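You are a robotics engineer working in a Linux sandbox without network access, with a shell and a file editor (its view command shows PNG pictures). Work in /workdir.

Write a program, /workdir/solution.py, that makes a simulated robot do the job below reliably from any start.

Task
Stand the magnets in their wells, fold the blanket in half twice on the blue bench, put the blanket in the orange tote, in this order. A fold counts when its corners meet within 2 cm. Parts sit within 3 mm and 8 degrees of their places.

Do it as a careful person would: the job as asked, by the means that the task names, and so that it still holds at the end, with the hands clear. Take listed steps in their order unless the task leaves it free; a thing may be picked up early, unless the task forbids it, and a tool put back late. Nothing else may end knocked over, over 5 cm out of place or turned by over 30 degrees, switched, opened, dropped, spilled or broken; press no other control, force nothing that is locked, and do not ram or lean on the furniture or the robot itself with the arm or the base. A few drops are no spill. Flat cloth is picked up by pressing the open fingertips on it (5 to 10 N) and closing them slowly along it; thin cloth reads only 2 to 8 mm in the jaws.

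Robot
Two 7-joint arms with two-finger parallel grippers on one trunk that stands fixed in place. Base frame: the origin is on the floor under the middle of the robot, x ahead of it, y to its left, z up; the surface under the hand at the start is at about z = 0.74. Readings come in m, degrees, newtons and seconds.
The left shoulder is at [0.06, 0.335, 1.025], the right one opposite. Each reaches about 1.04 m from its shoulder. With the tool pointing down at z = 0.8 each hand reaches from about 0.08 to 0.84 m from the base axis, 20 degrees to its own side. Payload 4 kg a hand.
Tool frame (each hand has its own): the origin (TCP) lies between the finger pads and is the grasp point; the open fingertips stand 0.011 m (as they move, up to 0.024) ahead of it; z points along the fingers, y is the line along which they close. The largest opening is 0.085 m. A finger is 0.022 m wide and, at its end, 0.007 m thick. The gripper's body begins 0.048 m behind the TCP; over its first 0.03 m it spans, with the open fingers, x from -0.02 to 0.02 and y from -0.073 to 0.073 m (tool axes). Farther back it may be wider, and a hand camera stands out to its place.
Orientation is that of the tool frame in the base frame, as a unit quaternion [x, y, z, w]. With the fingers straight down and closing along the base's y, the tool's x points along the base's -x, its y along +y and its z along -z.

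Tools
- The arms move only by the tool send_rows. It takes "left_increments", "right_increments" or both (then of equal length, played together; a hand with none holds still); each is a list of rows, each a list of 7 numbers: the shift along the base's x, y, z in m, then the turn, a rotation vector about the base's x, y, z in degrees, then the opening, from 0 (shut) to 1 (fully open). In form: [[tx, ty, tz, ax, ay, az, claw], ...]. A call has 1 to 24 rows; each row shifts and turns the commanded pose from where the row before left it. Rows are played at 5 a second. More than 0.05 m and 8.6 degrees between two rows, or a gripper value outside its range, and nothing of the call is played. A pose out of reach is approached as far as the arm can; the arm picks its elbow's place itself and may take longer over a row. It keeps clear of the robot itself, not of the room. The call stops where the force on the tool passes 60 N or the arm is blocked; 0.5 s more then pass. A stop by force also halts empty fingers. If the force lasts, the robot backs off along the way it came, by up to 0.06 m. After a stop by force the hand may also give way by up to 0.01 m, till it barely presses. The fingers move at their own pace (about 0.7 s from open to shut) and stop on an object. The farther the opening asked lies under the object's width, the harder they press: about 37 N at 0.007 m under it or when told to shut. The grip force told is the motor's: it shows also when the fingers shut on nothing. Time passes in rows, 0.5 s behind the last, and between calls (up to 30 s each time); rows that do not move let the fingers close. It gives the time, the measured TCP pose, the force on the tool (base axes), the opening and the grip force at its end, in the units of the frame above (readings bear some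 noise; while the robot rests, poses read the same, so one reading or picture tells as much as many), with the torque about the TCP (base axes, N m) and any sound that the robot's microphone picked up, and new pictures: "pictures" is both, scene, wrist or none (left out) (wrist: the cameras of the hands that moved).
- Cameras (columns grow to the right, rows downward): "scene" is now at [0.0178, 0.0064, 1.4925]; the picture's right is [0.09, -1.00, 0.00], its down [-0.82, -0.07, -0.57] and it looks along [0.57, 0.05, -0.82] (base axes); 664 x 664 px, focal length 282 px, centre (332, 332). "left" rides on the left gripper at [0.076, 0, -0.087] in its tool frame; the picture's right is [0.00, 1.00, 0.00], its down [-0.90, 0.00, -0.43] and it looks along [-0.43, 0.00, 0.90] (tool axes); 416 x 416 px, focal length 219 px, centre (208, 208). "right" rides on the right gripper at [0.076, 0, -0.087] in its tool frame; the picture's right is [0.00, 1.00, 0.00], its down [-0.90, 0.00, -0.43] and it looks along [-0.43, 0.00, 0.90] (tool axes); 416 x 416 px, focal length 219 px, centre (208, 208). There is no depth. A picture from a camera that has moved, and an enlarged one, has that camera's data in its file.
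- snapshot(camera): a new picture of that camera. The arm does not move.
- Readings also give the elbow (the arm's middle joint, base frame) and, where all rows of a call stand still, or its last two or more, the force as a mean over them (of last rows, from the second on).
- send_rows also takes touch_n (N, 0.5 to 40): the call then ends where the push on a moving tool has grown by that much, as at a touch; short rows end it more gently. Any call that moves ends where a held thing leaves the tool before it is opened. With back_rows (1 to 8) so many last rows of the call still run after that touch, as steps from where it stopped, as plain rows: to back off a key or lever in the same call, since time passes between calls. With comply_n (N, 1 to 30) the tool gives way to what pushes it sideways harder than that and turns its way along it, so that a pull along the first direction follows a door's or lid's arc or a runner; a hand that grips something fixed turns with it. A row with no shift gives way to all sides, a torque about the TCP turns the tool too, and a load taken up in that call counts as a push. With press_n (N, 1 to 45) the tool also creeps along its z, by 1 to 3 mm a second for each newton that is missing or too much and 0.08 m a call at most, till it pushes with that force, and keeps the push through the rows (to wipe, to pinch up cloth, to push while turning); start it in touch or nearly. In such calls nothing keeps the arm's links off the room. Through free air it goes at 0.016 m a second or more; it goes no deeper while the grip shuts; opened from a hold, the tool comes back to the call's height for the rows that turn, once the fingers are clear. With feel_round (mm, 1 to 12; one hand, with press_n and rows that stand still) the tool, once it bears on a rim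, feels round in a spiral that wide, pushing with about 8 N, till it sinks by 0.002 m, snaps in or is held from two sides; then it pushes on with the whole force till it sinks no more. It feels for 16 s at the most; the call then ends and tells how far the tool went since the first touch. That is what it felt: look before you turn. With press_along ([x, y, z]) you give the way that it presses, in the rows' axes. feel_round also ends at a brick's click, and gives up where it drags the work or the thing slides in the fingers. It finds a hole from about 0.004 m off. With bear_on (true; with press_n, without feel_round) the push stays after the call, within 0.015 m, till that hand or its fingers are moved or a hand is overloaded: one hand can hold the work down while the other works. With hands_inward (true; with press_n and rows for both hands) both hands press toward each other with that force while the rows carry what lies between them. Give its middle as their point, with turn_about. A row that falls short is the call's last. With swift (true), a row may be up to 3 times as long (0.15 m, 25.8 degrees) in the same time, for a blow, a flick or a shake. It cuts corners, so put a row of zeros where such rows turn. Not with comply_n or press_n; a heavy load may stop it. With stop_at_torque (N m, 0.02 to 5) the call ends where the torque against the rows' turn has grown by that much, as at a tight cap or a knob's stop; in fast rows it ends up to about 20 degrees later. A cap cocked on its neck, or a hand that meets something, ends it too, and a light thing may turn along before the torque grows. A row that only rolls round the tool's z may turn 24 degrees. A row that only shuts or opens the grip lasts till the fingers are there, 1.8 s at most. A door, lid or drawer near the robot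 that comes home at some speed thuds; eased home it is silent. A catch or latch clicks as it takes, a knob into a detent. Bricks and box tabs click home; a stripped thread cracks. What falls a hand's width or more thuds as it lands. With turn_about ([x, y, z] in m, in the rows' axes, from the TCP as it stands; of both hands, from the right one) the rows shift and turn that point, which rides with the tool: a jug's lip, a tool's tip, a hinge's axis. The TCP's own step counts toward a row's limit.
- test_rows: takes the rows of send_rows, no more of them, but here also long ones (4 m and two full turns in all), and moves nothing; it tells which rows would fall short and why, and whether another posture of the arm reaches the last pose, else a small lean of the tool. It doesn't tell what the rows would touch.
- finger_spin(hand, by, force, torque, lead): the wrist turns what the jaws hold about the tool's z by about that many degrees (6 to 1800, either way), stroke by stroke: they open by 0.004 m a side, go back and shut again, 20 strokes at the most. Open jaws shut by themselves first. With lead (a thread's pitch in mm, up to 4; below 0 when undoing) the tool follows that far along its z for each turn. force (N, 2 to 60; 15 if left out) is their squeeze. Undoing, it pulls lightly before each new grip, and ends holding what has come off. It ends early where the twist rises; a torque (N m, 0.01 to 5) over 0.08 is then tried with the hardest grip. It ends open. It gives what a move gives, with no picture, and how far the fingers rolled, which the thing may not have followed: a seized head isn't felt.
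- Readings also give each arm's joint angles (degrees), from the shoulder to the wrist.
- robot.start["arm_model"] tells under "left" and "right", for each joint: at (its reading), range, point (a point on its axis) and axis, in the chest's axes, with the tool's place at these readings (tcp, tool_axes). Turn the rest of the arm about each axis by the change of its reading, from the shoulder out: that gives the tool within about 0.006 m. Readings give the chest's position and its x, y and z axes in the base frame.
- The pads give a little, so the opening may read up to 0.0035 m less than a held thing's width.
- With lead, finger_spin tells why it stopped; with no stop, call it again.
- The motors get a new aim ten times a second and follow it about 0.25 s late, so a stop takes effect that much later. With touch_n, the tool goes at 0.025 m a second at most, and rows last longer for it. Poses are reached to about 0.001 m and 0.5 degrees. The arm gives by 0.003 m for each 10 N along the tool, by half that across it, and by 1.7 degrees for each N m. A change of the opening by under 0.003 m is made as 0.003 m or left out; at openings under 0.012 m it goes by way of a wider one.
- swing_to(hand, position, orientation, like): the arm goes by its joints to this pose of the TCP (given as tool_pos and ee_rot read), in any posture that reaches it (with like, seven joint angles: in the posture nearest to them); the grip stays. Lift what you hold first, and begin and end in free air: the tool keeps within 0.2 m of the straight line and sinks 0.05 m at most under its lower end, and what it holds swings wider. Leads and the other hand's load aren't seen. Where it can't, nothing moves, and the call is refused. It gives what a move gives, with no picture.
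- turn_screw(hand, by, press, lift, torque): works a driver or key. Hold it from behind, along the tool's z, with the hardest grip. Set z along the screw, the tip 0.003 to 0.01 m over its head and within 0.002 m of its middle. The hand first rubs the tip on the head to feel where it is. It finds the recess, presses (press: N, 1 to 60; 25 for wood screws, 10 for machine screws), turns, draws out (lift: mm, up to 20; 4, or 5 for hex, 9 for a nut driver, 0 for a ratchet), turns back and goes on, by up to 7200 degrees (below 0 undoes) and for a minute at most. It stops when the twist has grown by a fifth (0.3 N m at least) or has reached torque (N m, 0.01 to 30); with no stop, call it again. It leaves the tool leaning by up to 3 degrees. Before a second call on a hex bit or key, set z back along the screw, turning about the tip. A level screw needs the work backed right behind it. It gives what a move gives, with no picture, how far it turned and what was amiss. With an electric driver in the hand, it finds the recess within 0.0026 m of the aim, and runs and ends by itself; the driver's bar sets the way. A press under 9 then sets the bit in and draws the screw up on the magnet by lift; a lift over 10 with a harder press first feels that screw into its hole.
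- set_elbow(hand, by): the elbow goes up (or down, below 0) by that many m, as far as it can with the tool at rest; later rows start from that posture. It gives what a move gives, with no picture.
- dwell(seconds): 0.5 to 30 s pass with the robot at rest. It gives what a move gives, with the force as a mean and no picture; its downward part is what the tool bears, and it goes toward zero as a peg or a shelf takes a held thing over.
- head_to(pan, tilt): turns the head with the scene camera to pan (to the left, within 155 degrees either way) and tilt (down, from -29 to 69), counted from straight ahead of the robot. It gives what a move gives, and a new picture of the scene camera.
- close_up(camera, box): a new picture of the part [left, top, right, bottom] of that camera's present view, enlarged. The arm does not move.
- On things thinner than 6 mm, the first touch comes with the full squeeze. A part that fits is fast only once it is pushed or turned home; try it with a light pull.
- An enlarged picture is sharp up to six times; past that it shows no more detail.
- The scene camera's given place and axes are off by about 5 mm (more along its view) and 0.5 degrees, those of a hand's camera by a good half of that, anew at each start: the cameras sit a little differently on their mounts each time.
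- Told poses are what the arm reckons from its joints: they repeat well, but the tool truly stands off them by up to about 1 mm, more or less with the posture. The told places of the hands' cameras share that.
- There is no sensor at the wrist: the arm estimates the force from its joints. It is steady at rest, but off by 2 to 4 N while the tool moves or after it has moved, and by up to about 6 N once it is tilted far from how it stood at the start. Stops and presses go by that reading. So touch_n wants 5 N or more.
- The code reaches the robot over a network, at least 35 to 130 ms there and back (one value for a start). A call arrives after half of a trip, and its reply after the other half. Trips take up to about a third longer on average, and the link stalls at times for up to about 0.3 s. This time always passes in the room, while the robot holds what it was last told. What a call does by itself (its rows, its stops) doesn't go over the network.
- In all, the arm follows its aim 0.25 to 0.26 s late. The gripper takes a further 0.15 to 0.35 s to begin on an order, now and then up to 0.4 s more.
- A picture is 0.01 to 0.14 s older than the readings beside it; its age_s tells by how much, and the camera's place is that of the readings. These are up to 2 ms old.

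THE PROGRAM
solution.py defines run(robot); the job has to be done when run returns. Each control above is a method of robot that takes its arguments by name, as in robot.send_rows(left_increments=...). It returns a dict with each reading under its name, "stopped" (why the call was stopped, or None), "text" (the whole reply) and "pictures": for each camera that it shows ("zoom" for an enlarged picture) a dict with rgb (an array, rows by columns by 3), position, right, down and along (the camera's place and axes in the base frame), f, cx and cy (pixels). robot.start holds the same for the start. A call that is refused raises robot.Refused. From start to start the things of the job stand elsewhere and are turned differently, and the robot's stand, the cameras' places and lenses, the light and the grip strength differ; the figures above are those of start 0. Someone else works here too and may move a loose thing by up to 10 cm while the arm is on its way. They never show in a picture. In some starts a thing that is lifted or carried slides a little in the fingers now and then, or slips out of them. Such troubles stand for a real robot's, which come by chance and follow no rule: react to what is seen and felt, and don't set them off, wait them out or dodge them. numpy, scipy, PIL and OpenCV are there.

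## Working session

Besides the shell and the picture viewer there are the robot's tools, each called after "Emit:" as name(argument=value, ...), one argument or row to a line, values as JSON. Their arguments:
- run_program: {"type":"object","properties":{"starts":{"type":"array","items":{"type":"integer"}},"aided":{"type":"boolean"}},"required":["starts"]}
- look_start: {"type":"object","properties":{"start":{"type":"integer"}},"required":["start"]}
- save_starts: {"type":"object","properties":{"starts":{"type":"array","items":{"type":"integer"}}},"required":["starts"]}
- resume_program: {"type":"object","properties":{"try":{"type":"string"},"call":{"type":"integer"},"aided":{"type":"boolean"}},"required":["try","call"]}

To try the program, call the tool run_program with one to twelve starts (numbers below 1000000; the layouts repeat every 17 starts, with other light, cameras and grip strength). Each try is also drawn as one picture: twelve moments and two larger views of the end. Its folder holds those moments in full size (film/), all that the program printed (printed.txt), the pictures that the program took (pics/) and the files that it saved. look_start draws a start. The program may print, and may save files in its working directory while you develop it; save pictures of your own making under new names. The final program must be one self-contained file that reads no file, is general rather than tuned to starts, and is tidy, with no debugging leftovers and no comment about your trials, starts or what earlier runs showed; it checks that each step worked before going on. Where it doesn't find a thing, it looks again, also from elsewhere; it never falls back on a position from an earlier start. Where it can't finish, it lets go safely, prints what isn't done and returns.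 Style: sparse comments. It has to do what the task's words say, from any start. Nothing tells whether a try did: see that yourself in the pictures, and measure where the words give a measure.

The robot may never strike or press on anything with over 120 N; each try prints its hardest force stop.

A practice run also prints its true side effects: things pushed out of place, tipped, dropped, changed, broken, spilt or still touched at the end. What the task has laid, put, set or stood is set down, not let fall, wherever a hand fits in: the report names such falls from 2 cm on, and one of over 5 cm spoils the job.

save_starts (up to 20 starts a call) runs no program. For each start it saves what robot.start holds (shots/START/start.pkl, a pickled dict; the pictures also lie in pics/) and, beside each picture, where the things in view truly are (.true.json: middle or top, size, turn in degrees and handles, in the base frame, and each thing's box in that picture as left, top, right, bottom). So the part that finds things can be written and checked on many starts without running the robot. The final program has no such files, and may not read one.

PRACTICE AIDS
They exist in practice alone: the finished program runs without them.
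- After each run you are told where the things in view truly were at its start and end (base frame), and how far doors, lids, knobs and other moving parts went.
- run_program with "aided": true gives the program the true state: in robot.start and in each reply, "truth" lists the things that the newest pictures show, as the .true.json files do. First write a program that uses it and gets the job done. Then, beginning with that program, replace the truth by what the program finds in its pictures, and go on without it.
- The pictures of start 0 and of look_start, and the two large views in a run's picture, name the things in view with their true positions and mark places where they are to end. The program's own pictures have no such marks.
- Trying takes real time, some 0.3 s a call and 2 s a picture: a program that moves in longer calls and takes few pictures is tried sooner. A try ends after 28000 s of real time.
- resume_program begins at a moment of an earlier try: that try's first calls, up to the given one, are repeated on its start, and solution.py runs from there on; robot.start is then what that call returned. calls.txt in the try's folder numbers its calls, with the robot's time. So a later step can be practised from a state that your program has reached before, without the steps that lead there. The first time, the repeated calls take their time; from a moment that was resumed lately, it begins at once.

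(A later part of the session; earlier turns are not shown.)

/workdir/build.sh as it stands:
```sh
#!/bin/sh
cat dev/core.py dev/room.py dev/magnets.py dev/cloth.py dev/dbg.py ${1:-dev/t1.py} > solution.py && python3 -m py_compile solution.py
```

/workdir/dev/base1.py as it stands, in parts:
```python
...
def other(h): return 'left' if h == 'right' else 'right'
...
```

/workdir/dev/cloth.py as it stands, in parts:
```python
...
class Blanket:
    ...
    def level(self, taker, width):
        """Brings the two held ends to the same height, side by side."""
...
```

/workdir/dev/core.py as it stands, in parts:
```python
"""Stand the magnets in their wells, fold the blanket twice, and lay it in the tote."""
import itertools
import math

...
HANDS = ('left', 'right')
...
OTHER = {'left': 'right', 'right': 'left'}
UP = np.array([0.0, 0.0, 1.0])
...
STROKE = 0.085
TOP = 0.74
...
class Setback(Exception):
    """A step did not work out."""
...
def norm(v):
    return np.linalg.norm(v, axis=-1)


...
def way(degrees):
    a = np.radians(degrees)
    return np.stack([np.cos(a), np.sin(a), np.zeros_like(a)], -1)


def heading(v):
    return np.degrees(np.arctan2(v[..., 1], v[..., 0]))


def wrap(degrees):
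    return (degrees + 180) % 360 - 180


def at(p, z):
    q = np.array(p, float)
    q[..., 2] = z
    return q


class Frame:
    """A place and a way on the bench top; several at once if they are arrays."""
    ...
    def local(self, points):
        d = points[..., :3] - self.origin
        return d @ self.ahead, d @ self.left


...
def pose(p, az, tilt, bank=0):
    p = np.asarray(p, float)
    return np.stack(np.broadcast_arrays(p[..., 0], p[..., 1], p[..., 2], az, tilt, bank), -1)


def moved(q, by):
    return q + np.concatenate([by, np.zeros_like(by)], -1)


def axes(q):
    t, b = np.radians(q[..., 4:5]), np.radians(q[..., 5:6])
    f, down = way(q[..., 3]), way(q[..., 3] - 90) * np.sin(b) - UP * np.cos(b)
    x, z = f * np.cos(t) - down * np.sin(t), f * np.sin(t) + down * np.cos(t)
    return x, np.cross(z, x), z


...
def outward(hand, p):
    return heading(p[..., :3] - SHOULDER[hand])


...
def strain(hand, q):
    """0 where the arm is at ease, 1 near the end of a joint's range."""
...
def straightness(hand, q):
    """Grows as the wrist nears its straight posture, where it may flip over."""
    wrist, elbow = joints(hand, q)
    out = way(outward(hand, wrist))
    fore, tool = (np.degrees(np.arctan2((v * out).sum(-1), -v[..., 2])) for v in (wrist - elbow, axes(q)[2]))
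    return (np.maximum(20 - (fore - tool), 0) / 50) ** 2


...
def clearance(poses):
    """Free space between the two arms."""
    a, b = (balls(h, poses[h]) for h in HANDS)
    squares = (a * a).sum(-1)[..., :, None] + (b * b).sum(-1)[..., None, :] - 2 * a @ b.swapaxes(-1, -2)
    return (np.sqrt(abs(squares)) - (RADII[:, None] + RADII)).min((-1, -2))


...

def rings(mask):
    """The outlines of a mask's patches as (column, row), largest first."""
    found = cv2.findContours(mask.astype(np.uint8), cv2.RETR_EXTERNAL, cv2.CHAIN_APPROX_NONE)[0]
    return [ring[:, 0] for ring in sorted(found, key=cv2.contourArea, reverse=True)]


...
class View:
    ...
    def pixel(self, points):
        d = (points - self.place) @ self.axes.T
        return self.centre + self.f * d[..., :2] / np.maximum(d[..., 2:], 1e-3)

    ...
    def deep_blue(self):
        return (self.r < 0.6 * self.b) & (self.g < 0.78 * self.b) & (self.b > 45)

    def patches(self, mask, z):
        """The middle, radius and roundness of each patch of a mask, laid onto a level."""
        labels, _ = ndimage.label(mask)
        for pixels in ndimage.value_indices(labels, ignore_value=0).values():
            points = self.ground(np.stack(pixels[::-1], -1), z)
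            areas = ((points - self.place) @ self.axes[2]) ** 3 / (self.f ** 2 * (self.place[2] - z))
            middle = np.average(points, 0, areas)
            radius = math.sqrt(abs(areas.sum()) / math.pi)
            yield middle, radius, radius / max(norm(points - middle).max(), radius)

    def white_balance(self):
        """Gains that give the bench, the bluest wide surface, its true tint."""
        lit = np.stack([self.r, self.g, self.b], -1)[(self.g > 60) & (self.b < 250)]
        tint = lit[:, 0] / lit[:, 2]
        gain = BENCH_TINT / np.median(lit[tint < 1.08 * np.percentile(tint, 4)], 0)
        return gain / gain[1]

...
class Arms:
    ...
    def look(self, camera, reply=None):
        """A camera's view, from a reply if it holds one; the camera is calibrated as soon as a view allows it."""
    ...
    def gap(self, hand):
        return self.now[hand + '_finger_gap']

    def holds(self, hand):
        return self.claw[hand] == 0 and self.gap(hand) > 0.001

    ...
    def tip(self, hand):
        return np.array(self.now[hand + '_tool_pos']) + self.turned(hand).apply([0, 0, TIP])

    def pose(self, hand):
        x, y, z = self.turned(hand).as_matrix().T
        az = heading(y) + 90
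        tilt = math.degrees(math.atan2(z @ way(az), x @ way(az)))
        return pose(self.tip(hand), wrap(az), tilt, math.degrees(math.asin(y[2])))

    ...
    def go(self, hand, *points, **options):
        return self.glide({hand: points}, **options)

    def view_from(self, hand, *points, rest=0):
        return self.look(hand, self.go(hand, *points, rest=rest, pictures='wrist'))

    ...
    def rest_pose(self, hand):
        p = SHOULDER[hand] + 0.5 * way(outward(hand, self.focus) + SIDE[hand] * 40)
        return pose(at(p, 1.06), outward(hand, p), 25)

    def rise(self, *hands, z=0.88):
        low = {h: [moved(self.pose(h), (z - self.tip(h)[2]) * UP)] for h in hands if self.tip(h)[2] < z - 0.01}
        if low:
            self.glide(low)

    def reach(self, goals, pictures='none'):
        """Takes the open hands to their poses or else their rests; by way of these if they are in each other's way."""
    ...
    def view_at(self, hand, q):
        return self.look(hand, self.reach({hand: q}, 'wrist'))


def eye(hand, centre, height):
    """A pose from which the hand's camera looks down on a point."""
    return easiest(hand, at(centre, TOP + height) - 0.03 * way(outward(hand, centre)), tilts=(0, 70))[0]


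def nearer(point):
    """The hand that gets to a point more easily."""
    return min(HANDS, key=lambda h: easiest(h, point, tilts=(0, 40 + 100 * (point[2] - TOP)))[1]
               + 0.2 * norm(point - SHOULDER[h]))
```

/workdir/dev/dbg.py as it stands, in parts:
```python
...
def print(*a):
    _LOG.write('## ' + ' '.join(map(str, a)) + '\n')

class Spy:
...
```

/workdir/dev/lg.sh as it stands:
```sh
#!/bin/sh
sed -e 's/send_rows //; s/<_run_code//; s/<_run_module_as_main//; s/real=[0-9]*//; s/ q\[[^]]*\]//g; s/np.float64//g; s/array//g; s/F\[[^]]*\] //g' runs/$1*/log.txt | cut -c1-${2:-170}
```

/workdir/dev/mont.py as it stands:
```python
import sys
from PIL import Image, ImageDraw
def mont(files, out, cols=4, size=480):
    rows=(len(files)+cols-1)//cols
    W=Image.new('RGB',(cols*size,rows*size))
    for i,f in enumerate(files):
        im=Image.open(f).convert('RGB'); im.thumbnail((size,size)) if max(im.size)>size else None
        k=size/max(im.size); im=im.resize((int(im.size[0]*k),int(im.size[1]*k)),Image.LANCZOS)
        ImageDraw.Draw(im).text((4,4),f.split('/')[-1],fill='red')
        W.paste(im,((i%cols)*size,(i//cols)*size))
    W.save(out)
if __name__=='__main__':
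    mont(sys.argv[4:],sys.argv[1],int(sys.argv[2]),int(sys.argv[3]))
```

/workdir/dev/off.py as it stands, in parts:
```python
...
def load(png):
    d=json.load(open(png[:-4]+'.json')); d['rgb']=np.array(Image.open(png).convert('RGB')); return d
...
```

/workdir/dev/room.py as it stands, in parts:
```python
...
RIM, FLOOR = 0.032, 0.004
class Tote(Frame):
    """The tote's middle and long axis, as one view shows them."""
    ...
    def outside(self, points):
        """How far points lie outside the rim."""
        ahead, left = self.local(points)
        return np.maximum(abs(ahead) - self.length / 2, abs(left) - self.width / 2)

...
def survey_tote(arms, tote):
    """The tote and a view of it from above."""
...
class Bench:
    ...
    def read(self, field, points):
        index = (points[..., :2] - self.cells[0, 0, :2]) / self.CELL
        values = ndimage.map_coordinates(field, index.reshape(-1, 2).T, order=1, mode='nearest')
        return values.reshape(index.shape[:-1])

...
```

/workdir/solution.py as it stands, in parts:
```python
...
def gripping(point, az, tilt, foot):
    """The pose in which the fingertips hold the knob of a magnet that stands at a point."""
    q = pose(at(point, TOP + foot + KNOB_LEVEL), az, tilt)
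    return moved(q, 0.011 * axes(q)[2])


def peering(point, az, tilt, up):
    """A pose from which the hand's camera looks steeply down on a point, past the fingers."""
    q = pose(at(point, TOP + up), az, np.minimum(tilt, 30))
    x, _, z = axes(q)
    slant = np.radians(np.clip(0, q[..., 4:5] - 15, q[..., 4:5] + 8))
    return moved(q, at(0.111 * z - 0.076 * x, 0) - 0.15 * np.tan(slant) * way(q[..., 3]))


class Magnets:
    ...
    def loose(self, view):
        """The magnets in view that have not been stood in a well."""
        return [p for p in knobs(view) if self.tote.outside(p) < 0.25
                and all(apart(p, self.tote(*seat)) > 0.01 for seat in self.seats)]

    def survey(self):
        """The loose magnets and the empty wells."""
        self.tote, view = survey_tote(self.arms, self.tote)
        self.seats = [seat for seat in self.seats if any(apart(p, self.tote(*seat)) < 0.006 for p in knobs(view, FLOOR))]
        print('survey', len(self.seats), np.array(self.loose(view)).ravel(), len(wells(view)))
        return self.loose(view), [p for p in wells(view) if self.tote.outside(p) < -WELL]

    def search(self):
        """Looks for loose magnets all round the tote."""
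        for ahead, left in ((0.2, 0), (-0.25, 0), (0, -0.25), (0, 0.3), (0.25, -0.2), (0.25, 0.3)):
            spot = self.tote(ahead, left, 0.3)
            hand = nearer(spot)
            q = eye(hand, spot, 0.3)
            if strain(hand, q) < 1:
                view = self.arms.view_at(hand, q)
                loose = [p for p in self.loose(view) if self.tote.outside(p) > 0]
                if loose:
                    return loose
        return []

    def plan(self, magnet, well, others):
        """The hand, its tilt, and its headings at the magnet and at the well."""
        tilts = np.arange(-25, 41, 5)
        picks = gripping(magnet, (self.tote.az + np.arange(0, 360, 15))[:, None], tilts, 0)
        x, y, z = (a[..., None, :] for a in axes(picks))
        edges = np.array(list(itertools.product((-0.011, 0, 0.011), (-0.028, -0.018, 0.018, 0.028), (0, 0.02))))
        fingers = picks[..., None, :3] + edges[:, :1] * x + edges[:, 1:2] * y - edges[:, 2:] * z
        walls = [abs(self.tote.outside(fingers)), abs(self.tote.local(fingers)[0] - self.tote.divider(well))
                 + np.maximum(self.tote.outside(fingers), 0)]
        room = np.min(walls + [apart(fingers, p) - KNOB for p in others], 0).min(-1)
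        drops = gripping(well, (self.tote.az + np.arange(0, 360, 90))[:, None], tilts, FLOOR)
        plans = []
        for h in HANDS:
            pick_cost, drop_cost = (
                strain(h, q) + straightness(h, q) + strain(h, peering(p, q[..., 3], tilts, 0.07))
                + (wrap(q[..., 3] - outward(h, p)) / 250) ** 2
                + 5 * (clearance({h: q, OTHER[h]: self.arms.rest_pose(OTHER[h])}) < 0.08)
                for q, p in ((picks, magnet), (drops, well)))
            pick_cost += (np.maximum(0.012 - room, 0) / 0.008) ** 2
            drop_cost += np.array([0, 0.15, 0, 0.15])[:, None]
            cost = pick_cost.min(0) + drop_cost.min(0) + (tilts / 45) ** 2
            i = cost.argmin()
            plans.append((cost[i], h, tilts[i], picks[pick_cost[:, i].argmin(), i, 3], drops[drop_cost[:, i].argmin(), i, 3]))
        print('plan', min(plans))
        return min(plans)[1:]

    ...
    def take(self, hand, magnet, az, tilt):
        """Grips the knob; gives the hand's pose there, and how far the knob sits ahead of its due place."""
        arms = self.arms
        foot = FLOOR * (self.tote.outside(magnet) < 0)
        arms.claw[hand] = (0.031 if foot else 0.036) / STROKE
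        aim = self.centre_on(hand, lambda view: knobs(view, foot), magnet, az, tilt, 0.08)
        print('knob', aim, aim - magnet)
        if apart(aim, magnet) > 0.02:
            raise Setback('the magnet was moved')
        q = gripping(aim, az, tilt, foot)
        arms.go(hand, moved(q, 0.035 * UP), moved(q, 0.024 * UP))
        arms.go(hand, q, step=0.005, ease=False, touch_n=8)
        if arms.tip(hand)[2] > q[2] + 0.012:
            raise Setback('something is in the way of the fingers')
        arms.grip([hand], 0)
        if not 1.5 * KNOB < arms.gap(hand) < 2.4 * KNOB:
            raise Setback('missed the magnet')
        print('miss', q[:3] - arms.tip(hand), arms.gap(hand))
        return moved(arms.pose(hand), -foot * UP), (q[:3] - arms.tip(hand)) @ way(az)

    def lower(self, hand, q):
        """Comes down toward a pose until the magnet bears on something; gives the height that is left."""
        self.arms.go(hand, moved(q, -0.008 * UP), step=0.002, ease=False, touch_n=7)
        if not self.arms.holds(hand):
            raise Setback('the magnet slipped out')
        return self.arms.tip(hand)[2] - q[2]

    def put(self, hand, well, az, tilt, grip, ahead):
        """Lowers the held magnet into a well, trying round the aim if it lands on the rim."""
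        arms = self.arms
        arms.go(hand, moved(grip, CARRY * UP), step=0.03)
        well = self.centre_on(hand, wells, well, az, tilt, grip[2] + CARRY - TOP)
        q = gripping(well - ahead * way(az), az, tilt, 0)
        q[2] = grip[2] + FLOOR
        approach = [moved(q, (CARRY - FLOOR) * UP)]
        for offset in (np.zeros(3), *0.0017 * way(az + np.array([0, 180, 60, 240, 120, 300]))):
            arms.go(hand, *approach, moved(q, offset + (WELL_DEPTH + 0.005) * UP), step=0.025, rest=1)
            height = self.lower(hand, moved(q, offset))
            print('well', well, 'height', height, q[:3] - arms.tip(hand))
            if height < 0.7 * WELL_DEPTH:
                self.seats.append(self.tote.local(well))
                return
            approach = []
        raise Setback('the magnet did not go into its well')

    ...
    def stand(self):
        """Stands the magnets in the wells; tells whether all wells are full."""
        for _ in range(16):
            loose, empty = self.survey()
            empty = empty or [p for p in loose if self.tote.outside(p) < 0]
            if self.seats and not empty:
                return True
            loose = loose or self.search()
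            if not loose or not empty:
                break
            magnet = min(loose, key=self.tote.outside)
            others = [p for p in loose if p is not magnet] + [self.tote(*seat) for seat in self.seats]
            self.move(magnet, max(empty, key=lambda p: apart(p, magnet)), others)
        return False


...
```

```bash
cd /workdir; R=runs/039_start25/pics; python3 dev/mont.py v/a.png 4 416 $R/058_right.png $R/061_right.png $R/067_right.png $R/074_right.png $R/077_right.png $R/084_right.png $R/087_right.png $R/105_right.png $R/114_right.png $R/122_right.png $R/131_right.png $R/179_right.png; grep -E "^## knob" runs/039_start25/log.txt; cat runs/039_start25/printed.txt | tail -5; grep -n -A3 '"magnet"' $R/179_right.true.json 2>/dev/null | head; ls runs/039_start25
```

```text
## knob [ 0.6572 -0.2377  0.769 ] [-0.0023  0.0013 -0.    ]
## knob [ 0.726  -0.2398  0.769 ] [0.0019 0.001  0.    ]
## knob [ 0.4661 -0.2459  0.769 ] [0.0005 0.0015 0.    ]
## knob [ 0.5599 -0.2525  0.769 ] [0.0006 0.001  0.    ]
## knob [ 0.5672 -0.307   0.769 ] [ 0.0018 -0.0027 -0.    ]
## knob [ 0.9315 -0.2475  0.769 ] [ 0.0059 -0.0004 -0.    ]
## knob [ 0.563  -0.3271  0.769 ] [ 0.0028 -0.0027 -0.    ]
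## knob [ 0.5632 -0.3311  0.769 ] [ 0.0025 -0.003   0.    ]
## knob [ 0.5624 -0.3345  0.769 ] [ 0.0023 -0.0027  0.    ]
## knob [ 0.5628 -0.3659  0.769 ] [ 0.0025 -0.0026  0.    ]
## knob [ 0.5629 -0.3659  0.769 ] [ 0.0028 -0.0027  0.    ]
## knob [ 0.5629 -0.3657  0.769 ] [ 0.0025 -0.0023  0.    ]
## knob [ 0.563  -0.3658  0.769 ] [ 0.0027 -0.0026 -0.    ]
## knob [ 0.5628 -0.3659  0.769 ] [ 0.0023 -0.0027 -0.    ]
## knob [ 0.5631 -0.3657  0.769 ] [ 0.0029 -0.0023 -0.    ]
## knob [ 0.5629 -0.366   0.769 ] [ 0.0029 -0.0027 -0.    ]
calls.txt
film
film.png
log.txt
pics
printed.txt
solution.py
```

View /workdir/v/a.png

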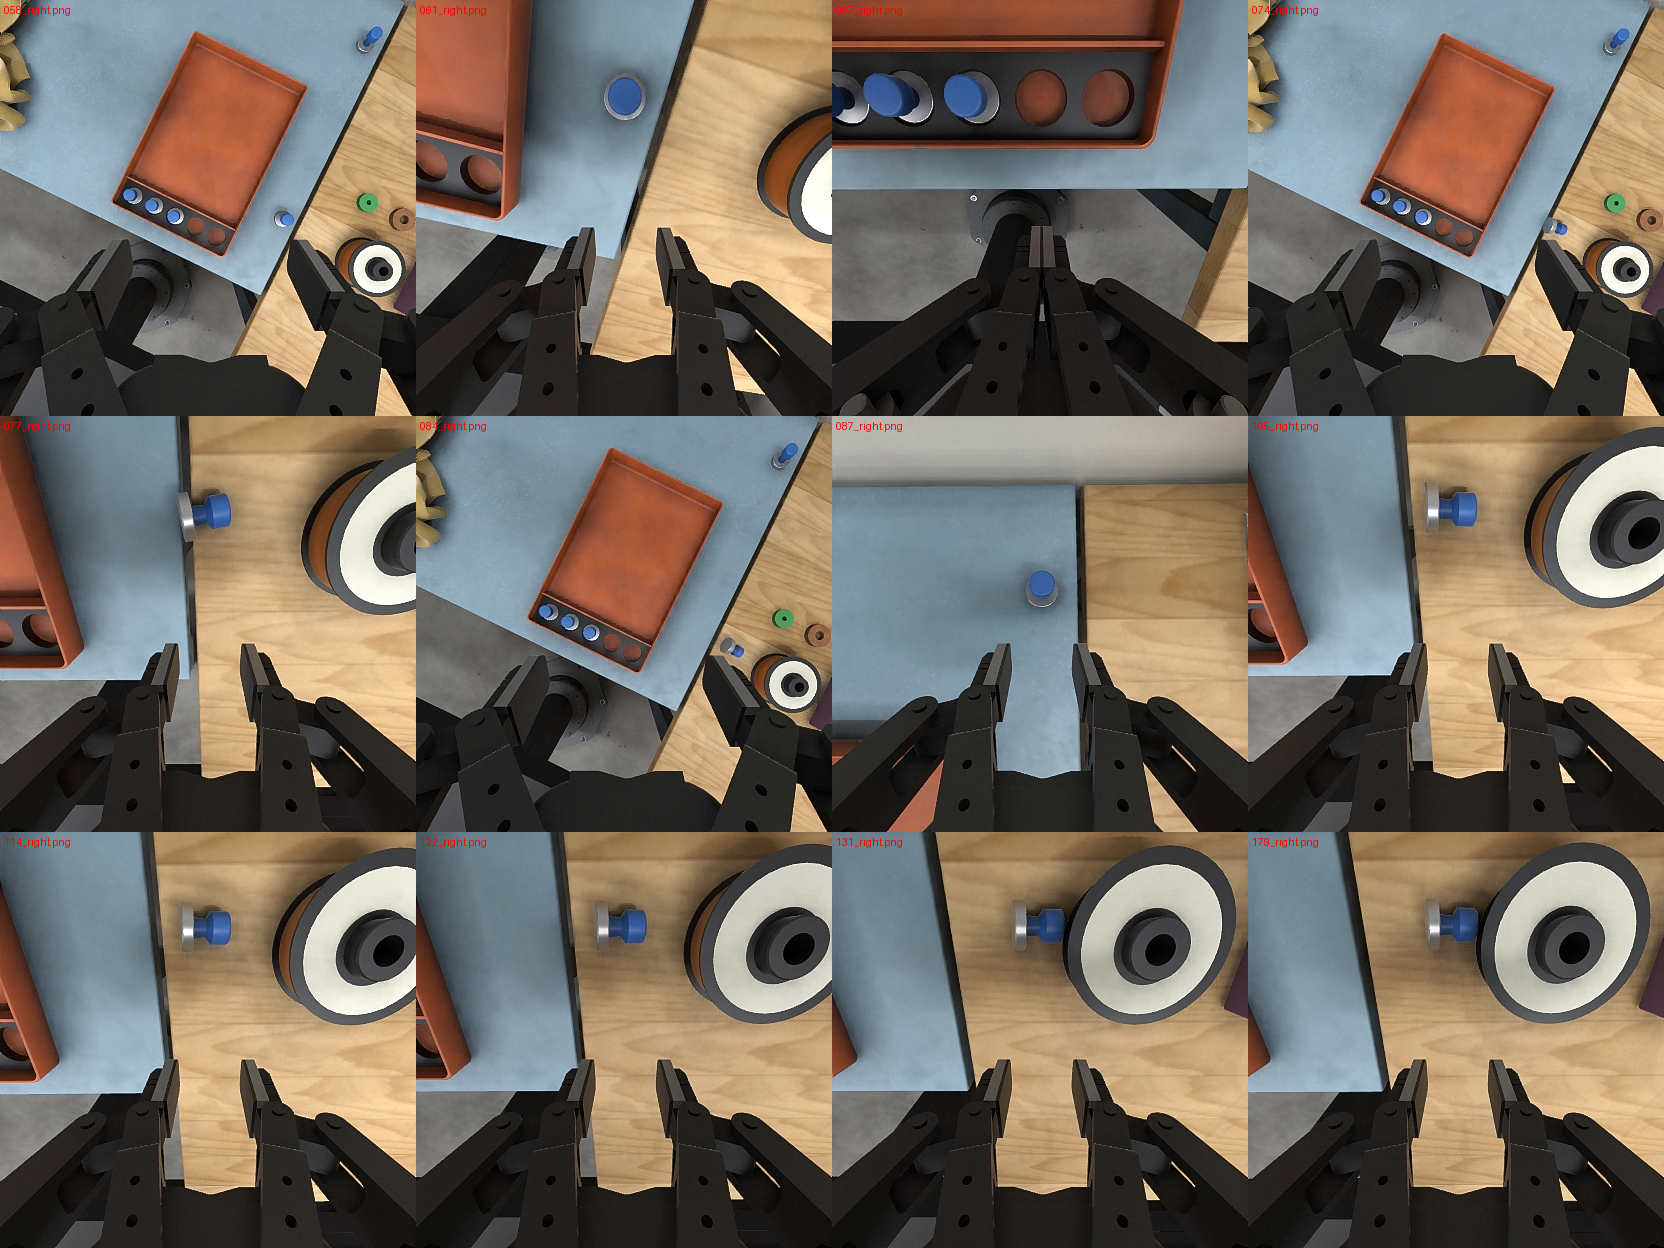

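```bash
cd /workdir; cat > dev/magnets.py <<'E'


# ---------------------------------------------------------------- the magnets

KNOB, KNOB_LEVEL, WELL, WELL_DEPTH, WELL_LEVEL = 0.011, 0.029, 0.017, 0.01, 0.011
CARRY = 0.047


def knobs(view, level=KNOB_LEVEL):
    return [p for p in view.patches(view.deep_blue(), TOP + level) if 0.65 * KNOB < p.radius < 1.6 * KNOB]


def wells(view):
    red = view.r - (view.g + view.b) / 2
    floors = (view.r > 1.2 * view.g) & (red > 15) & (red > 0.45 * ndimage.maximum_filter(red, 7))
    return [p for p in view.patches(floors, TOP + WELL_LEVEL) if 0.75 * WELL < p.radius < 1.2 * WELL and p.roundness > 0.75]


def apart(a, b):
    return norm((a - b)[..., :2])


def nearest(patches, point):
    best = min(patches, key=lambda p: apart(p.middle, point), default=None)
    if best is None or apart(best.middle, point) > 0.02:
        raise Setback('a magnet or a well is not where it was seen')
    return best


def lying_way(knob):
    """The way from the stem to the knob of a magnet that lies on its side."""
    spread = knob.points - knob.middle
    along, across = np.linalg.svd(spread, full_matrices=False)[2][:2]
    return along * np.sign((spread @ along) @ (spread @ across) ** 2)


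def gripping(point, az, tilt, foot):
    """The pose in which the fingertips hold the knob of a magnet that stands at a point."""
    q = pose(at(point, TOP + foot + KNOB_LEVEL), az, tilt)
    return moved(q, 0.011 * axes(q)[2])


def peering(point, az, tilt):
    """A pose from which the hand's camera looks steeply down on a point, past the fingers."""
    q = pose(at(point, TOP + 0.075), az, np.minimum(tilt, 30))
    x, _, z = axes(q)
    slant = np.radians(np.clip(0, q[..., 4:5] - 20, q[..., 4:5] + 8))
    return moved(q, at(0.111 * z - 0.076 * x, 0) - 0.15 * np.tan(slant) * way(q[..., 3]))


class Magnets:
    def __init__(self, arms, tote):
        self.arms, self.tote = arms, tote
        self.seats = []

    def loose(self, view):
        """The magnets in view that have not been stood in a well."""
        return [p.middle for p in knobs(view) if self.tote.outside(p.middle) < 0.25
                and all(apart(p.middle, self.tote(*seat)) > 0.01 for seat in self.seats)]

    def survey(self):
        """The loose magnets and the empty wells."""
        self.tote, view = survey_tote(self.arms, self.tote)
        seen = [p.middle for p in knobs(view, FLOOR + KNOB_LEVEL)]
        self.seats = [seat for seat in self.seats if any(apart(p, self.tote(*seat)) < 0.006 for p in seen)]
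        print('survey', len(self.seats), np.array(self.loose(view)).ravel(), len(wells(view)))
        return self.loose(view), [p.middle for p in wells(view) if self.tote.outside(p.middle) < -WELL]

    def search(self):
        """Looks for loose magnets all round the tote."""
        for ahead, left in ((0.2, 0), (-0.25, 0), (0, -0.25), (0, 0.3), (0.25, -0.2), (0.25, 0.3)):
            spot = self.tote(ahead, left, 0.3)
            hand = nearer(spot)
            q = eye(hand, spot, 0.3)
            if strain(hand, q) < 1:
                loose = [p for p in self.loose(self.arms.view_at(hand, q)) if self.tote.outside(p) > 0]
                if loose:
                    return loose
        return []

    def foot(self, magnet):
        return FLOOR * (self.tote.outside(magnet) < 0)

    def effort(self, hand, q):
        idle = OTHER[hand]
        return (strain(hand, q) + straightness(hand, q) + (wrap(q[..., 3] - outward(hand, q)) / 250) ** 2
                + 5 * (clearance({hand: q, idle: self.arms.rest_pose(idle)}) < 0.08))

    def plan(self, magnet, well, others):
        """The hand, its tilt, and its headings at the magnet and at the well."""
        tote, tilts = self.tote, np.arange(-25, 41, 5)
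        picks = gripping(magnet, (tote.az + np.arange(0, 360, 15))[:, None], tilts, 0)
        drops = gripping(well, (tote.az + np.arange(0, 360, 90))[:, None], tilts, FLOOR)
        x, y, z = (a[..., None, :] for a in axes(picks))
        edges = np.array(list(itertools.product((-0.011, 0, 0.011), (-0.028, -0.018, 0.018, 0.028), (0, 0.02))))
        fingers = picks[..., None, :3] + edges[:, :1] * x + edges[:, 1:2] * y - edges[:, 2:] * z
        divider = abs(tote.local(fingers)[0] - tote.divider(well)) + np.maximum(tote.outside(fingers), 0)
        room = np.min([abs(tote.outside(fingers)), divider, *(apart(fingers, p) - KNOB for p in others)], 0).min(-1)
        plans = []
        for h in HANDS:
            pick_cost, drop_cost = (self.effort(h, q) + strain(h, peering(p, q[..., 3], tilts))
                                    for q, p in ((picks, magnet), (drops, well)))
            pick_cost += (np.maximum(0.012 - room, 0) / 0.008) ** 2
            drop_cost[1::2] += 0.15
            cost = pick_cost.min(0) + drop_cost.min(0) + (tilts / 45) ** 2
            i = cost.argmin()
            plans.append((cost[i], h, tilts[i], picks[pick_cost[:, i].argmin(), i, 3], drops[drop_cost[:, i].argmin(), i, 3]))
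        print('plan', min(plans))
        return min(plans)[1:]

    def calibrate(self, hand):
        for spot in (self.tote(0.1, 0.25), self.tote(0.05), self.tote(0, 0.2), self.tote(0.3, 0.2)):
            if hand not in self.arms.shift:
                self.arms.view_at(hand, eye(hand, spot, 0.1))

    def carry(self, hand, *points, **options):
        self.arms.go(hand, *points, **options)
        if not self.arms.holds(hand):
            raise Setback('the magnet slipped out')

    def grasp(self, hand, q):
        """Comes down round the knob and grips it."""
        arms = self.arms
        arms.go(hand, moved(q, 0.045 * UP), moved(q, 0.028 * UP))
        arms.go(hand, q, step=0.005, ease=False, touch_n=8)
        if arms.tip(hand)[2] > q[2] + 0.011:
            raise Setback('something is in the way of the fingers')
        arms.grip([hand], 0)
        print('miss', q[:3] - arms.tip(hand), arms.gap(hand))
        if not KNOB < arms.gap(hand) < 2.4 * KNOB:
            raise Setback('missed the magnet')

    def lower(self, hand, q):
        """Comes down toward a pose until the magnet bears on something; gives the height that is left."""
        self.carry(hand, moved(q, -0.008 * UP), step=0.0025, ease=False, touch_n=7)
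        return self.arms.tip(hand)[2] - q[2]

    def bring(self, hand, q, up=0.02):
        """Carries the magnet over the tote's rim, and down to just above a pose."""
        here = self.arms.pose(hand)
        z = max(here[2], q[2] + CARRY - FLOOR)
        self.carry(hand, moved(here, (z - here[2]) * UP), moved(q, (z - q[2]) * UP), step=0.035)
        self.carry(hand, moved(q, up * UP), step=0.005, ease=False, touch_n=8)

    def set_upright(self, hand, view, magnet):
        """Lays a tipped magnet out on the tote's floor, where there is room to turn it onto its base."""
        arms, foot = self.arms, self.foot(magnet)
        knob = nearest(knobs(view, foot + KNOB), magnet)
        axis = lying_way(knob)
        flips, tilts = np.array([0, 180])[:, None, None], np.arange(0, 31, 10)[:, None]
        ways = self.tote.az + np.arange(0, 360, 15)
        spots = self.tote(0, 0, FLOOR) + 0.06 * way(ways)
        start = pose(at(knob.middle + 0.004 * axis, TOP + foot + 0.004), heading(axis) + flips, tilts)
        start[..., 2] += KNOB * np.sin(np.radians(tilts))
        rest = pose(spots, ways + flips, tilts)
        rest[..., 2] = start[..., 2] - foot + FLOOR
        under, over = pose(spots + 0.006 * UP, ways, -25), pose(spots + 0.03 * UP, ways, 55)
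        cost = sum(self.effort(hand, q) for q in (start, rest, under, over)) + (tilts / 30) ** 2
        i, j, k = np.unravel_index(cost.argmin(), cost.shape)
        print('upright', cost.min(), knob.middle, axis, start[i, j, 0], rest[i, j, k])
        arms.claw[hand] = 0.04 / STROKE
        self.grasp(hand, start[i, j, 0])
        self.bring(hand, rest[i, j, k], 0.008)
        self.lower(hand, rest[i, j, k])
        arms.grip([hand], 0.04)
        arms.rise(hand, z=TOP + 0.06)
        knob = nearest(knobs(arms.view_from(hand, peering(spots[k], ways[k], 0), rest=2), FLOOR + KNOB), spots[k])
        axis = lying_way(knob)
        self.grasp(hand, pose(at(knob.middle + 0.002 * axis, under[k, 2]), heading(axis), -25))
        self.bring(hand, over[k], 0.014)
        self.lower(hand, over[k])
        arms.grip([hand], 0.045)

    def insert(self, hand, q):
        """Lowers the held magnet into a well, trying round the aim if it lands on the rim."""
        self.bring(hand, q, WELL_DEPTH + 0.005)
        for offset in (np.zeros(3), *0.0017 * way(q[3] + np.array([0, 180, 60, 240, 120, 300]))):
            if offset.any():
                self.carry(hand, moved(self.arms.pose(hand), 0.004 * UP), moved(q, offset + (WELL_DEPTH + 0.005) * UP))
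            height = self.lower(hand, moved(q, offset))
            print('height', height, q[:3] - self.arms.tip(hand))
            if height < 0.7 * WELL_DEPTH:
                return
        raise Setback('the magnet did not go into its well')

    def move(self, magnet, well, others):
        """Looks closely at the well and at the magnet, and brings the one into the other."""
        arms, foot = self.arms, self.foot(magnet)
        hand, tilt, pick_az, drop_az = self.plan(magnet, well, others)
        self.calibrate(hand)
        arms.reach({hand: moved(peering(well, drop_az, tilt), 0.04 * UP)})
        arms.claw[hand] = (0.031 if foot else 0.036) / STROKE
        grip = None
        try:
            if well is not magnet:
                well = nearest(wells(arms.view_from(hand, peering(well, drop_az, tilt), rest=2)), well).middle
            view = arms.view_from(hand, peering(magnet, pick_az, tilt), rest=2)
            knob = nearest(knobs(view, foot + KNOB_LEVEL), magnet)
            print('knob', knob.middle, knob.radius, knob.roundness, 'well', well)
            if knob.roundness < 0.84:
                return self.set_upright(hand, view, knob.middle)
            q = gripping(knob.middle, pick_az, tilt, foot)
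            self.grasp(hand, q)
            grip = arms.pose(hand)
            ahead = (q - grip)[:3] @ way(pick_az)
            if well is magnet:
                grip = pose(self.tote(0, 0, grip[2] - TOP), pick_az, tilt)
                raise Setback('a magnet covers the last well')
            self.insert(hand, gripping(well - ahead * way(drop_az), drop_az, tilt, FLOOR + grip[2] - q[2]))
            self.seats.append(self.tote.local(well))
        except Setback as setback:
            print('setback', setback)
            if arms.holds(hand):
                grip = pose(self.tote(0, 0, 0.03), *arms.pose(hand)[3:]) if grip is None else grip
                self.bring(hand, grip, 0.012)
                self.lower(hand, moved(grip, -0.015 * UP))
        finally:
            arms.grip([hand], max(0.031, arms.gap(hand)))
            arms.rise(hand, z=TOP + 0.08)

    def stand(self):
        """Stands the magnets in the wells; tells whether all wells are full."""
        for _ in range(16):
            loose, empty = self.survey()
            empty = empty or [p for p in loose if self.tote.outside(p) < 0]
            if self.seats and not empty:
                return True
            loose = loose or self.search()
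            if not loose or not empty:
                break
            magnet = min(loose, key=self.tote.outside)
            others = [p for p in loose if p is not magnet] + [self.tote(*seat) for seat in self.seats]
            self.move(magnet, max(empty, key=lambda p: apart(p, magnet)), others)
        return False
E
python3 - <<'E'
s=open('/workdir/dev/core.py').read()
s=s.replace("import itertools\n","import collections\nimport itertools\n")
s=s.replace("def rings(mask):","Patch = collections.namedtuple('Patch', 'middle radius roundness points')\n\n\ndef rings(mask):")
s=s.replace('''"""The middle, radius and roundness of each patch of a mask, laid onto a level."""''','''"""The patches of a mask, laid onto a level."""''')
s=s.replace("yield middle, radius, radius / max(norm(points - middle).max(), radius)","yield Patch(middle, radius, radius / max(norm(points - middle).max(), radius), points)")
open('/workdir/dev/core.py','w').write(s)
E
cat > /tmp/k.py <<'E'
exec(open('/workdir/dev/off.py').read())
for run in sorted(glob.glob('runs/039_start*')):
    fs=sorted(glob.glob(run+'/pics/*_right.png'))[1:]; gain=View(load(fs[0])).white_balance(); out=[]
    for f in fs:
        v=View(load(f),gain)
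        if v.place[2]<TOP+0.23:
            K=[k for k in knobs(v) if abs(v.pixel(k.middle)[0]-208)<20 and v.pixel(k.middle)[1]<215]
            if K: k=K[0]; out.append('%s %.1f %.2f%s'%(f[-13:-10],1000*k.radius,k.roundness,' ax%d'%heading(lying_way(k)) if k.roundness<0.84 else ''))
    print(run,out)
E
python3 /tmp/k.py
cat > dev/t13.py <<'E'

def run(robot):
    robot = Spy(robot)
    try:
        arms = Arms.__new__(Arms); arms.robot = robot; arms.now = robot.start; arms.claw = {h: 1.0 for h in HANDS}; arms.gain = {}; arms.shift = {}
        arms.focus = np.array([0.73, 0.16, TOP])
        tote = Tote.__new__(Tote); Frame.__init__(tote, np.array([0.62, -0.065, TOP]), 0); tote.length, tote.width = 0.345, 0.228
        m = Magnets(arms, tote); m.seats = [(-0.1455, 0.0438 * k) for k in (0, 1, 2)]
        print('RESULT', m.stand())
    except Exception:
        print(_tb.format_exc())
        arms.look('scene')
E
./build.sh dev/t13.py
```

```text
runs/039_start18 ['013 11.4 0.92', '030 11.1 0.97', '046 11.1 0.98', '062 11.2 0.97', '078 10.8 0.99']
runs/039_start21 ['014 12.1 0.90', '030 11.8 0.90', '046 11.8 0.91', '062 11.9 0.90', '078 11.6 0.89']
runs/039_start24 ['012 11.7 0.97', '028 11.5 0.97', '044 11.5 0.98', '060 11.4 1.00', '066 12.8 0.94', '077 11.6 0.97']
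runs/039_start25 ['012 11.0 1.00', '029 11.0 0.99', '045 11.0 0.99', '061 11.0 1.00', '077 10.5 0.77 ax-79', '087 11.8 0.95', '093 13.9 0.65 ax88', '105 10.4 0.77 ax-91', '114 10.4 0.76 ax-90', '122 10.5 0.78 ax-89', '131 10.4 0.77 ax-90', '139 10.4 0.77 ax-89', '147 10.5 0.76 ax-89', '155 10.5 0.75 ax-89', '163 10.5 0.76 ax-89', '171 10.5 0.76 ax-90', '179 10.5 0.77 ax-89']
runs/039_start26 ['010 11.8 0.95', '027 12.6 0.91', '043 11.6 0.98', '062 11.2 1.00', '078 11.1 0.99']
runs/039_start32 ['012 11.0 1.00', '028 10.9 0.99', '045 11.0 0.99', '061 11.0 0.99', '072 11.1 0.99', '078 13.8 0.78 ax88', '091 12.0 0.93', '092 11.6 0.95']
```

Emit:
resume_program(
  try="039_start25",
  call=54,
  aided=true,
)

```text
start 25: the program ran to its end; ended at 208 s after 42 calls; force stops 0; side effects: none; picture: runs/040_start25/film.png
truly, at the start (base frame, m): magnet middle [0.466, -0.245, 0.757], turned -49.0 degrees; magnet middle [0.56, -0.252, 0.757], turned -161.0 degrees; magnet middle [0.727, -0.239, 0.757], turned -22.0 degrees; magnet middle [0.932, -0.246, 0.757], turned -86.0 degrees; magnet middle [0.658, -0.237, 0.757], turned -147.0 degrees; blanket middle [0.606, 0.395, 0.762], its own corners [[0.47, 0.332, 0.741], [0.601, 0.355, 0.741], [0.602, 0.498, 0.741], [0.636, 0.362, 0.774]], 22% lying open; orange tote top [0.648, -0.065, 0.744], turned -90.0 degrees; small wire spool middle [0.55, -0.428, 0.769], turned -90.0 degrees; tote middle [0.62, -0.065, 0.756], turned -90.0 degrees; spool washer middle [0.66, -0.385, 0.745], turned -90.0 degrees; brake disc middle [0.66, -0.46, 0.745], turned -90.0 degrees
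truly, at the end (base frame, m): magnet middle [0.474, -0.063, 0.761], turned -63.0 degrees; magnet middle [0.473, -0.107, 0.761], turned -164.0 degrees; magnet middle [0.475, -0.019, 0.761], turned -37.0 degrees; magnet middle [0.473, -0.152, 0.761], turned 8.0 degrees; magnet middle [0.475, 0.025, 0.761], turned -156.0 degrees; blanket middle [0.606, 0.395, 0.762], its own corners [[0.47, 0.332, 0.741], [0.601, 0.355, 0.741], [0.602, 0.498, 0.741], [0.636, 0.362, 0.774]], 22% lying open; blue bench top [0.725, 0.434, 0.74], turned 90.0 degrees; orange tote top [0.647, -0.064, 0.744], turned -90.0 degrees; tote middle [0.619, -0.064, 0.756], turned -90.0 degrees; fire grate middle [0.48, 0.7, 0.752], turned 0.0 degrees; flue top middle [0.6, 0.697, 0.75], turned -90.0 degrees; firebrick liner middle [0.74, 0.674, 0.803], turned -90.0 degrees; firebrick liner middle [0.74, 0.726, 0.803], turned -90.0 degrees; small wire spool middle [0.55, -0.428, 0.769], turned -90.0 degrees; liner comb middle [0.74, 0.7, 0.752], turned -90.0 degrees; spool washer middle [0.66, -0.385, 0.745], turned -90.0 degrees
```

```bash
cd /workdir; sh dev/lg.sh 040 200 | grep -v '^     c' | head -90
```

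```text
[1] reach<view_at<survey_tote t=120.1  right+left | l [0.5114 0.5497 1.06  ] gap 0.0851 g0.0 | r [ 0.5029 -0.1218  1.0399] gap 0.0851 g0.1
## shift right None [0.9761 1.     0.999 ]
## tote [ 0.6216 -0.066   0.74  ] -0.251678466796875 0.3459532558917999 0.22908125817775726 True
## survey 3 [ 0.93   -0.2481  0.769   0.5685 -0.305   0.769 ] 2
## plan (0.01349254645662748, 'right', 0, -0.251678466796875, -0.251678466796875)
[2] reach<view_at<calibrate t=123.4  right | r [0.6997 0.1654 0.8389] gap 0.0851 g0.0
## shift right [-0.0014  0.0022  0.0018] [0.9761 1.     0.999 ]
[3] reach<move<stand t=126.6   | r [ 0.3999 -0.108   0.8557] gap 0.0851 g0.0
[4] view_from<move<stand t=128.3  right | r [ 0.4009 -0.108   0.8151] gap 0.036 g0.1
[5] view_from<move<stand t=131.0  right | r [ 0.4922 -0.3051  0.8148] gap 0.036 g0.1
## knob [ 0.5675 -0.3069  0.769 ] 0.010508227005410405 0.7712835652598293 well [ 0.4738 -0.1079  0.751 ]
## upright 0.6455304786199175 [ 0.5677 -0.3073  0.751 ] [ 0.172  -0.9851 -0.    ] [  0.5684  -0.3112   0.744  -80.0975   0.       0.    ] [  0.6514  -0.1181   0.748  299.7483   0.       0.    ]
[6] grasp<set_upright<move t=134.6   | r [ 0.5688 -0.311   0.772 ] gap 0.04 g0.0
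[7] grasp<set_upright<move t=136.4   | r [ 0.5681 -0.311   0.7438] gap 0.04 g0.0
[8] grip<grasp<set_upright t=137.6   | r [ 0.5681 -0.3112  0.7442] gap 0.0216 g27.1
## miss [ 0.0003  0.     -0.0002] 0.0216
[9] carry<bring<set_upright t=139.2   | r [ 0.5917 -0.2551  0.7906] gap 0.0 g20.7
     > stopped in row 5 (right hand): the held thing left the tool; the commanded pose is now the measured one
## setback a hand did not get to its place
[10] grip<move<stand t=140.6   | r [ 0.5916 -0.2553  0.7907] gap 0.0308 g0.1
[11] rise<move<stand t=141.5   | r [ 0.5917 -0.2547  0.8202] gap 0.0308 g0.0
[12] rise<reach<view_at t=143.1   | r [ 0.5918 -0.2548  0.8802] gap 0.0851 g0.1
[13] reach<view_at<survey_tote t=143.9   | l [0.5116 0.5495 1.06  ] gap 0.0851 g0.0
[14] swing_to swing<reach<view_at t=147.5   | r [ 0.5591 -0.3656  1.0595] gap 0.0851 g0.0
[15] reach<view_at<survey_tote t=149.9  right | r [ 0.5047 -0.1223  1.0407] gap 0.0851 g0.0
## tote [ 0.6182 -0.0654  0.74  ] -0.27532958984375 0.344178169965744 0.2277400642633438 True
## survey 3 [ 0.9246 -0.2464  0.769   0.5687 -0.299   0.769 ] 2
## plan (0.013802935364197, 'right', 0, -0.27532958984375, -0.27532958984375)
[16] reach<move<stand t=152.2   | r [ 0.3969 -0.1073  0.8545] gap 0.0851 g0.0
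[17] view_from<move<stand t=153.9  right | r [ 0.3977 -0.1076  0.8151] gap 0.0364 g0.0
[18] view_from<move<stand t=156.6  right | r [ 0.493  -0.2985  0.8149] gap 0.0364 g0.1
## knob [ 0.5704 -0.3002  0.769 ] 0.011007872131931013 1.0 well [ 0.4738 -0.1078  0.751 ]
[19] grasp<move<stand t=158.4   | r [ 0.5711 -0.3002  0.7862] gap 0.0364 g0.1
[20] grasp<move<stand t=160.2   | r [ 0.5701 -0.3007  0.7578] gap 0.0364 g0.1
[21] grip<grasp<move t=161.4   | r [ 0.5705 -0.3007  0.7582] gap 0.022 g26.7
## miss [-0.0001  0.0005 -0.0002] 0.022
[22] carry<bring<insert t=164.2   | r [ 0.4734 -0.1071  0.8053] gap 0.022 g26.9
[23] carry<bring<insert t=166.0   | r [ 0.4737 -0.1076  0.7767] gap 0.022 g26.6
[24] carry<lower<insert t=168.6   | r [ 0.474  -0.1079  0.7622] gap 0.022 g27.1
     > stopped in row 10 (right hand): the force on the tool changed by as much as was asked; the commanded pose now lies on the row's line, as far along as the tool got
## height 2.0158319458118967e-12 [-0.0002  0.0001 -0.    ]
[25] grip<move<stand t=169.8   | r [ 0.474  -0.1079  0.7622] gap 0.0311 g0.1
[26] rise<move<stand t=171.4   | r [ 0.4742 -0.1077  0.8201] gap 0.0311 g0.1
[27] reach<view_at<survey_tote t=173.6  right | r [ 0.5016 -0.1229  1.0397] gap 0.0848 g0.1
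## tote [ 0.6185 -0.0658  0.74  ] -0.43292999267578125 0.34402012825012207 0.22793422639369965 True
## survey 4 [ 0.9252 -0.2472  0.769 ] 1
## plan (1.376833539225265, 'right', 40, -0.43292999267578125, 89.56707000732422)
[28] reach<move<stand t=176.7   | r [ 0.4726 -0.1883  0.8549] gap 0.0848 g0.0
[29] view_from<move<stand t=178.4  right | r [ 0.4726 -0.1885  0.8148] gap 0.036 g0.1
[30] view_from<move<stand t=182.7  right | r [ 0.8883 -0.2467  0.8148] gap 0.036 g0.0
## knob [ 0.9321 -0.2473  0.769 ] 0.011263356665336437 0.9689635463253196 well [ 0.4729 -0.1518  0.751 ]
[31] grasp<move<stand t=184.4   | r [ 0.9398 -0.2477  0.7886] gap 0.036 g0.1
[32] grasp<move<stand t=186.4   | r [ 0.9385 -0.2473  0.7605] gap 0.036 g0.0
[33] grip<grasp<move t=187.6   | r [ 0.9386 -0.2472  0.7609] gap 0.0216 g26.2
## miss [ 0.0006 -0.0002 -0.0003] 0.0216
[34] carry<bring<insert t=191.8   | r [ 0.4732 -0.1457  0.808 ] gap 0.0216 g26.0
[35] carry<bring<insert t=193.6   | r [ 0.4722 -0.1451  0.7794] gap 0.0216 g26.7
[36] carry<lower<insert t=195.9   | r [ 0.474  -0.1444  0.7663] gap 0.0216 g26.6
     > stopped in row 8 (right hand): the force on the tool changed by as much as was asked; the commanded pose now lies on the row's line, as far along as the tool got
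## height 0.0014469009728719229 [-0.0011 -0.0009 -0.0014]
[37] grip<move<stand t=196.9   | r [ 0.4754 -0.1454  0.7664] gap 0.0308 g0.0
[38] rise<move<stand t=198.5   | r [ 0.4735 -0.1446  0.82  ] gap 0.0311 g0.1
[39] rise<reach<view_at t=200.1   | r [ 0.4735 -0.1453  0.8805] gap 0.0851 g0.1
[40] reach<view_at<survey_tote t=200.9   | l [0.5116 0.5493 1.0601] gap 0.0851 g0.1
[41] swing_to swing<reach<view_at t=205.6   | r [ 0.559  -0.3657  1.0602] gap 0.0851 g0.0
[42] reach<view_at<survey_tote t=208.0  right | r [ 0.5016 -0.1217  1.0397] gap 0.0851 g0.2
## tote [ 0.6181 -0.0658  0.74  ] -0.375457763671875 0.3436868190765381 0.22759561240673065 True
## survey 5 [] 0
## RESULT True
```

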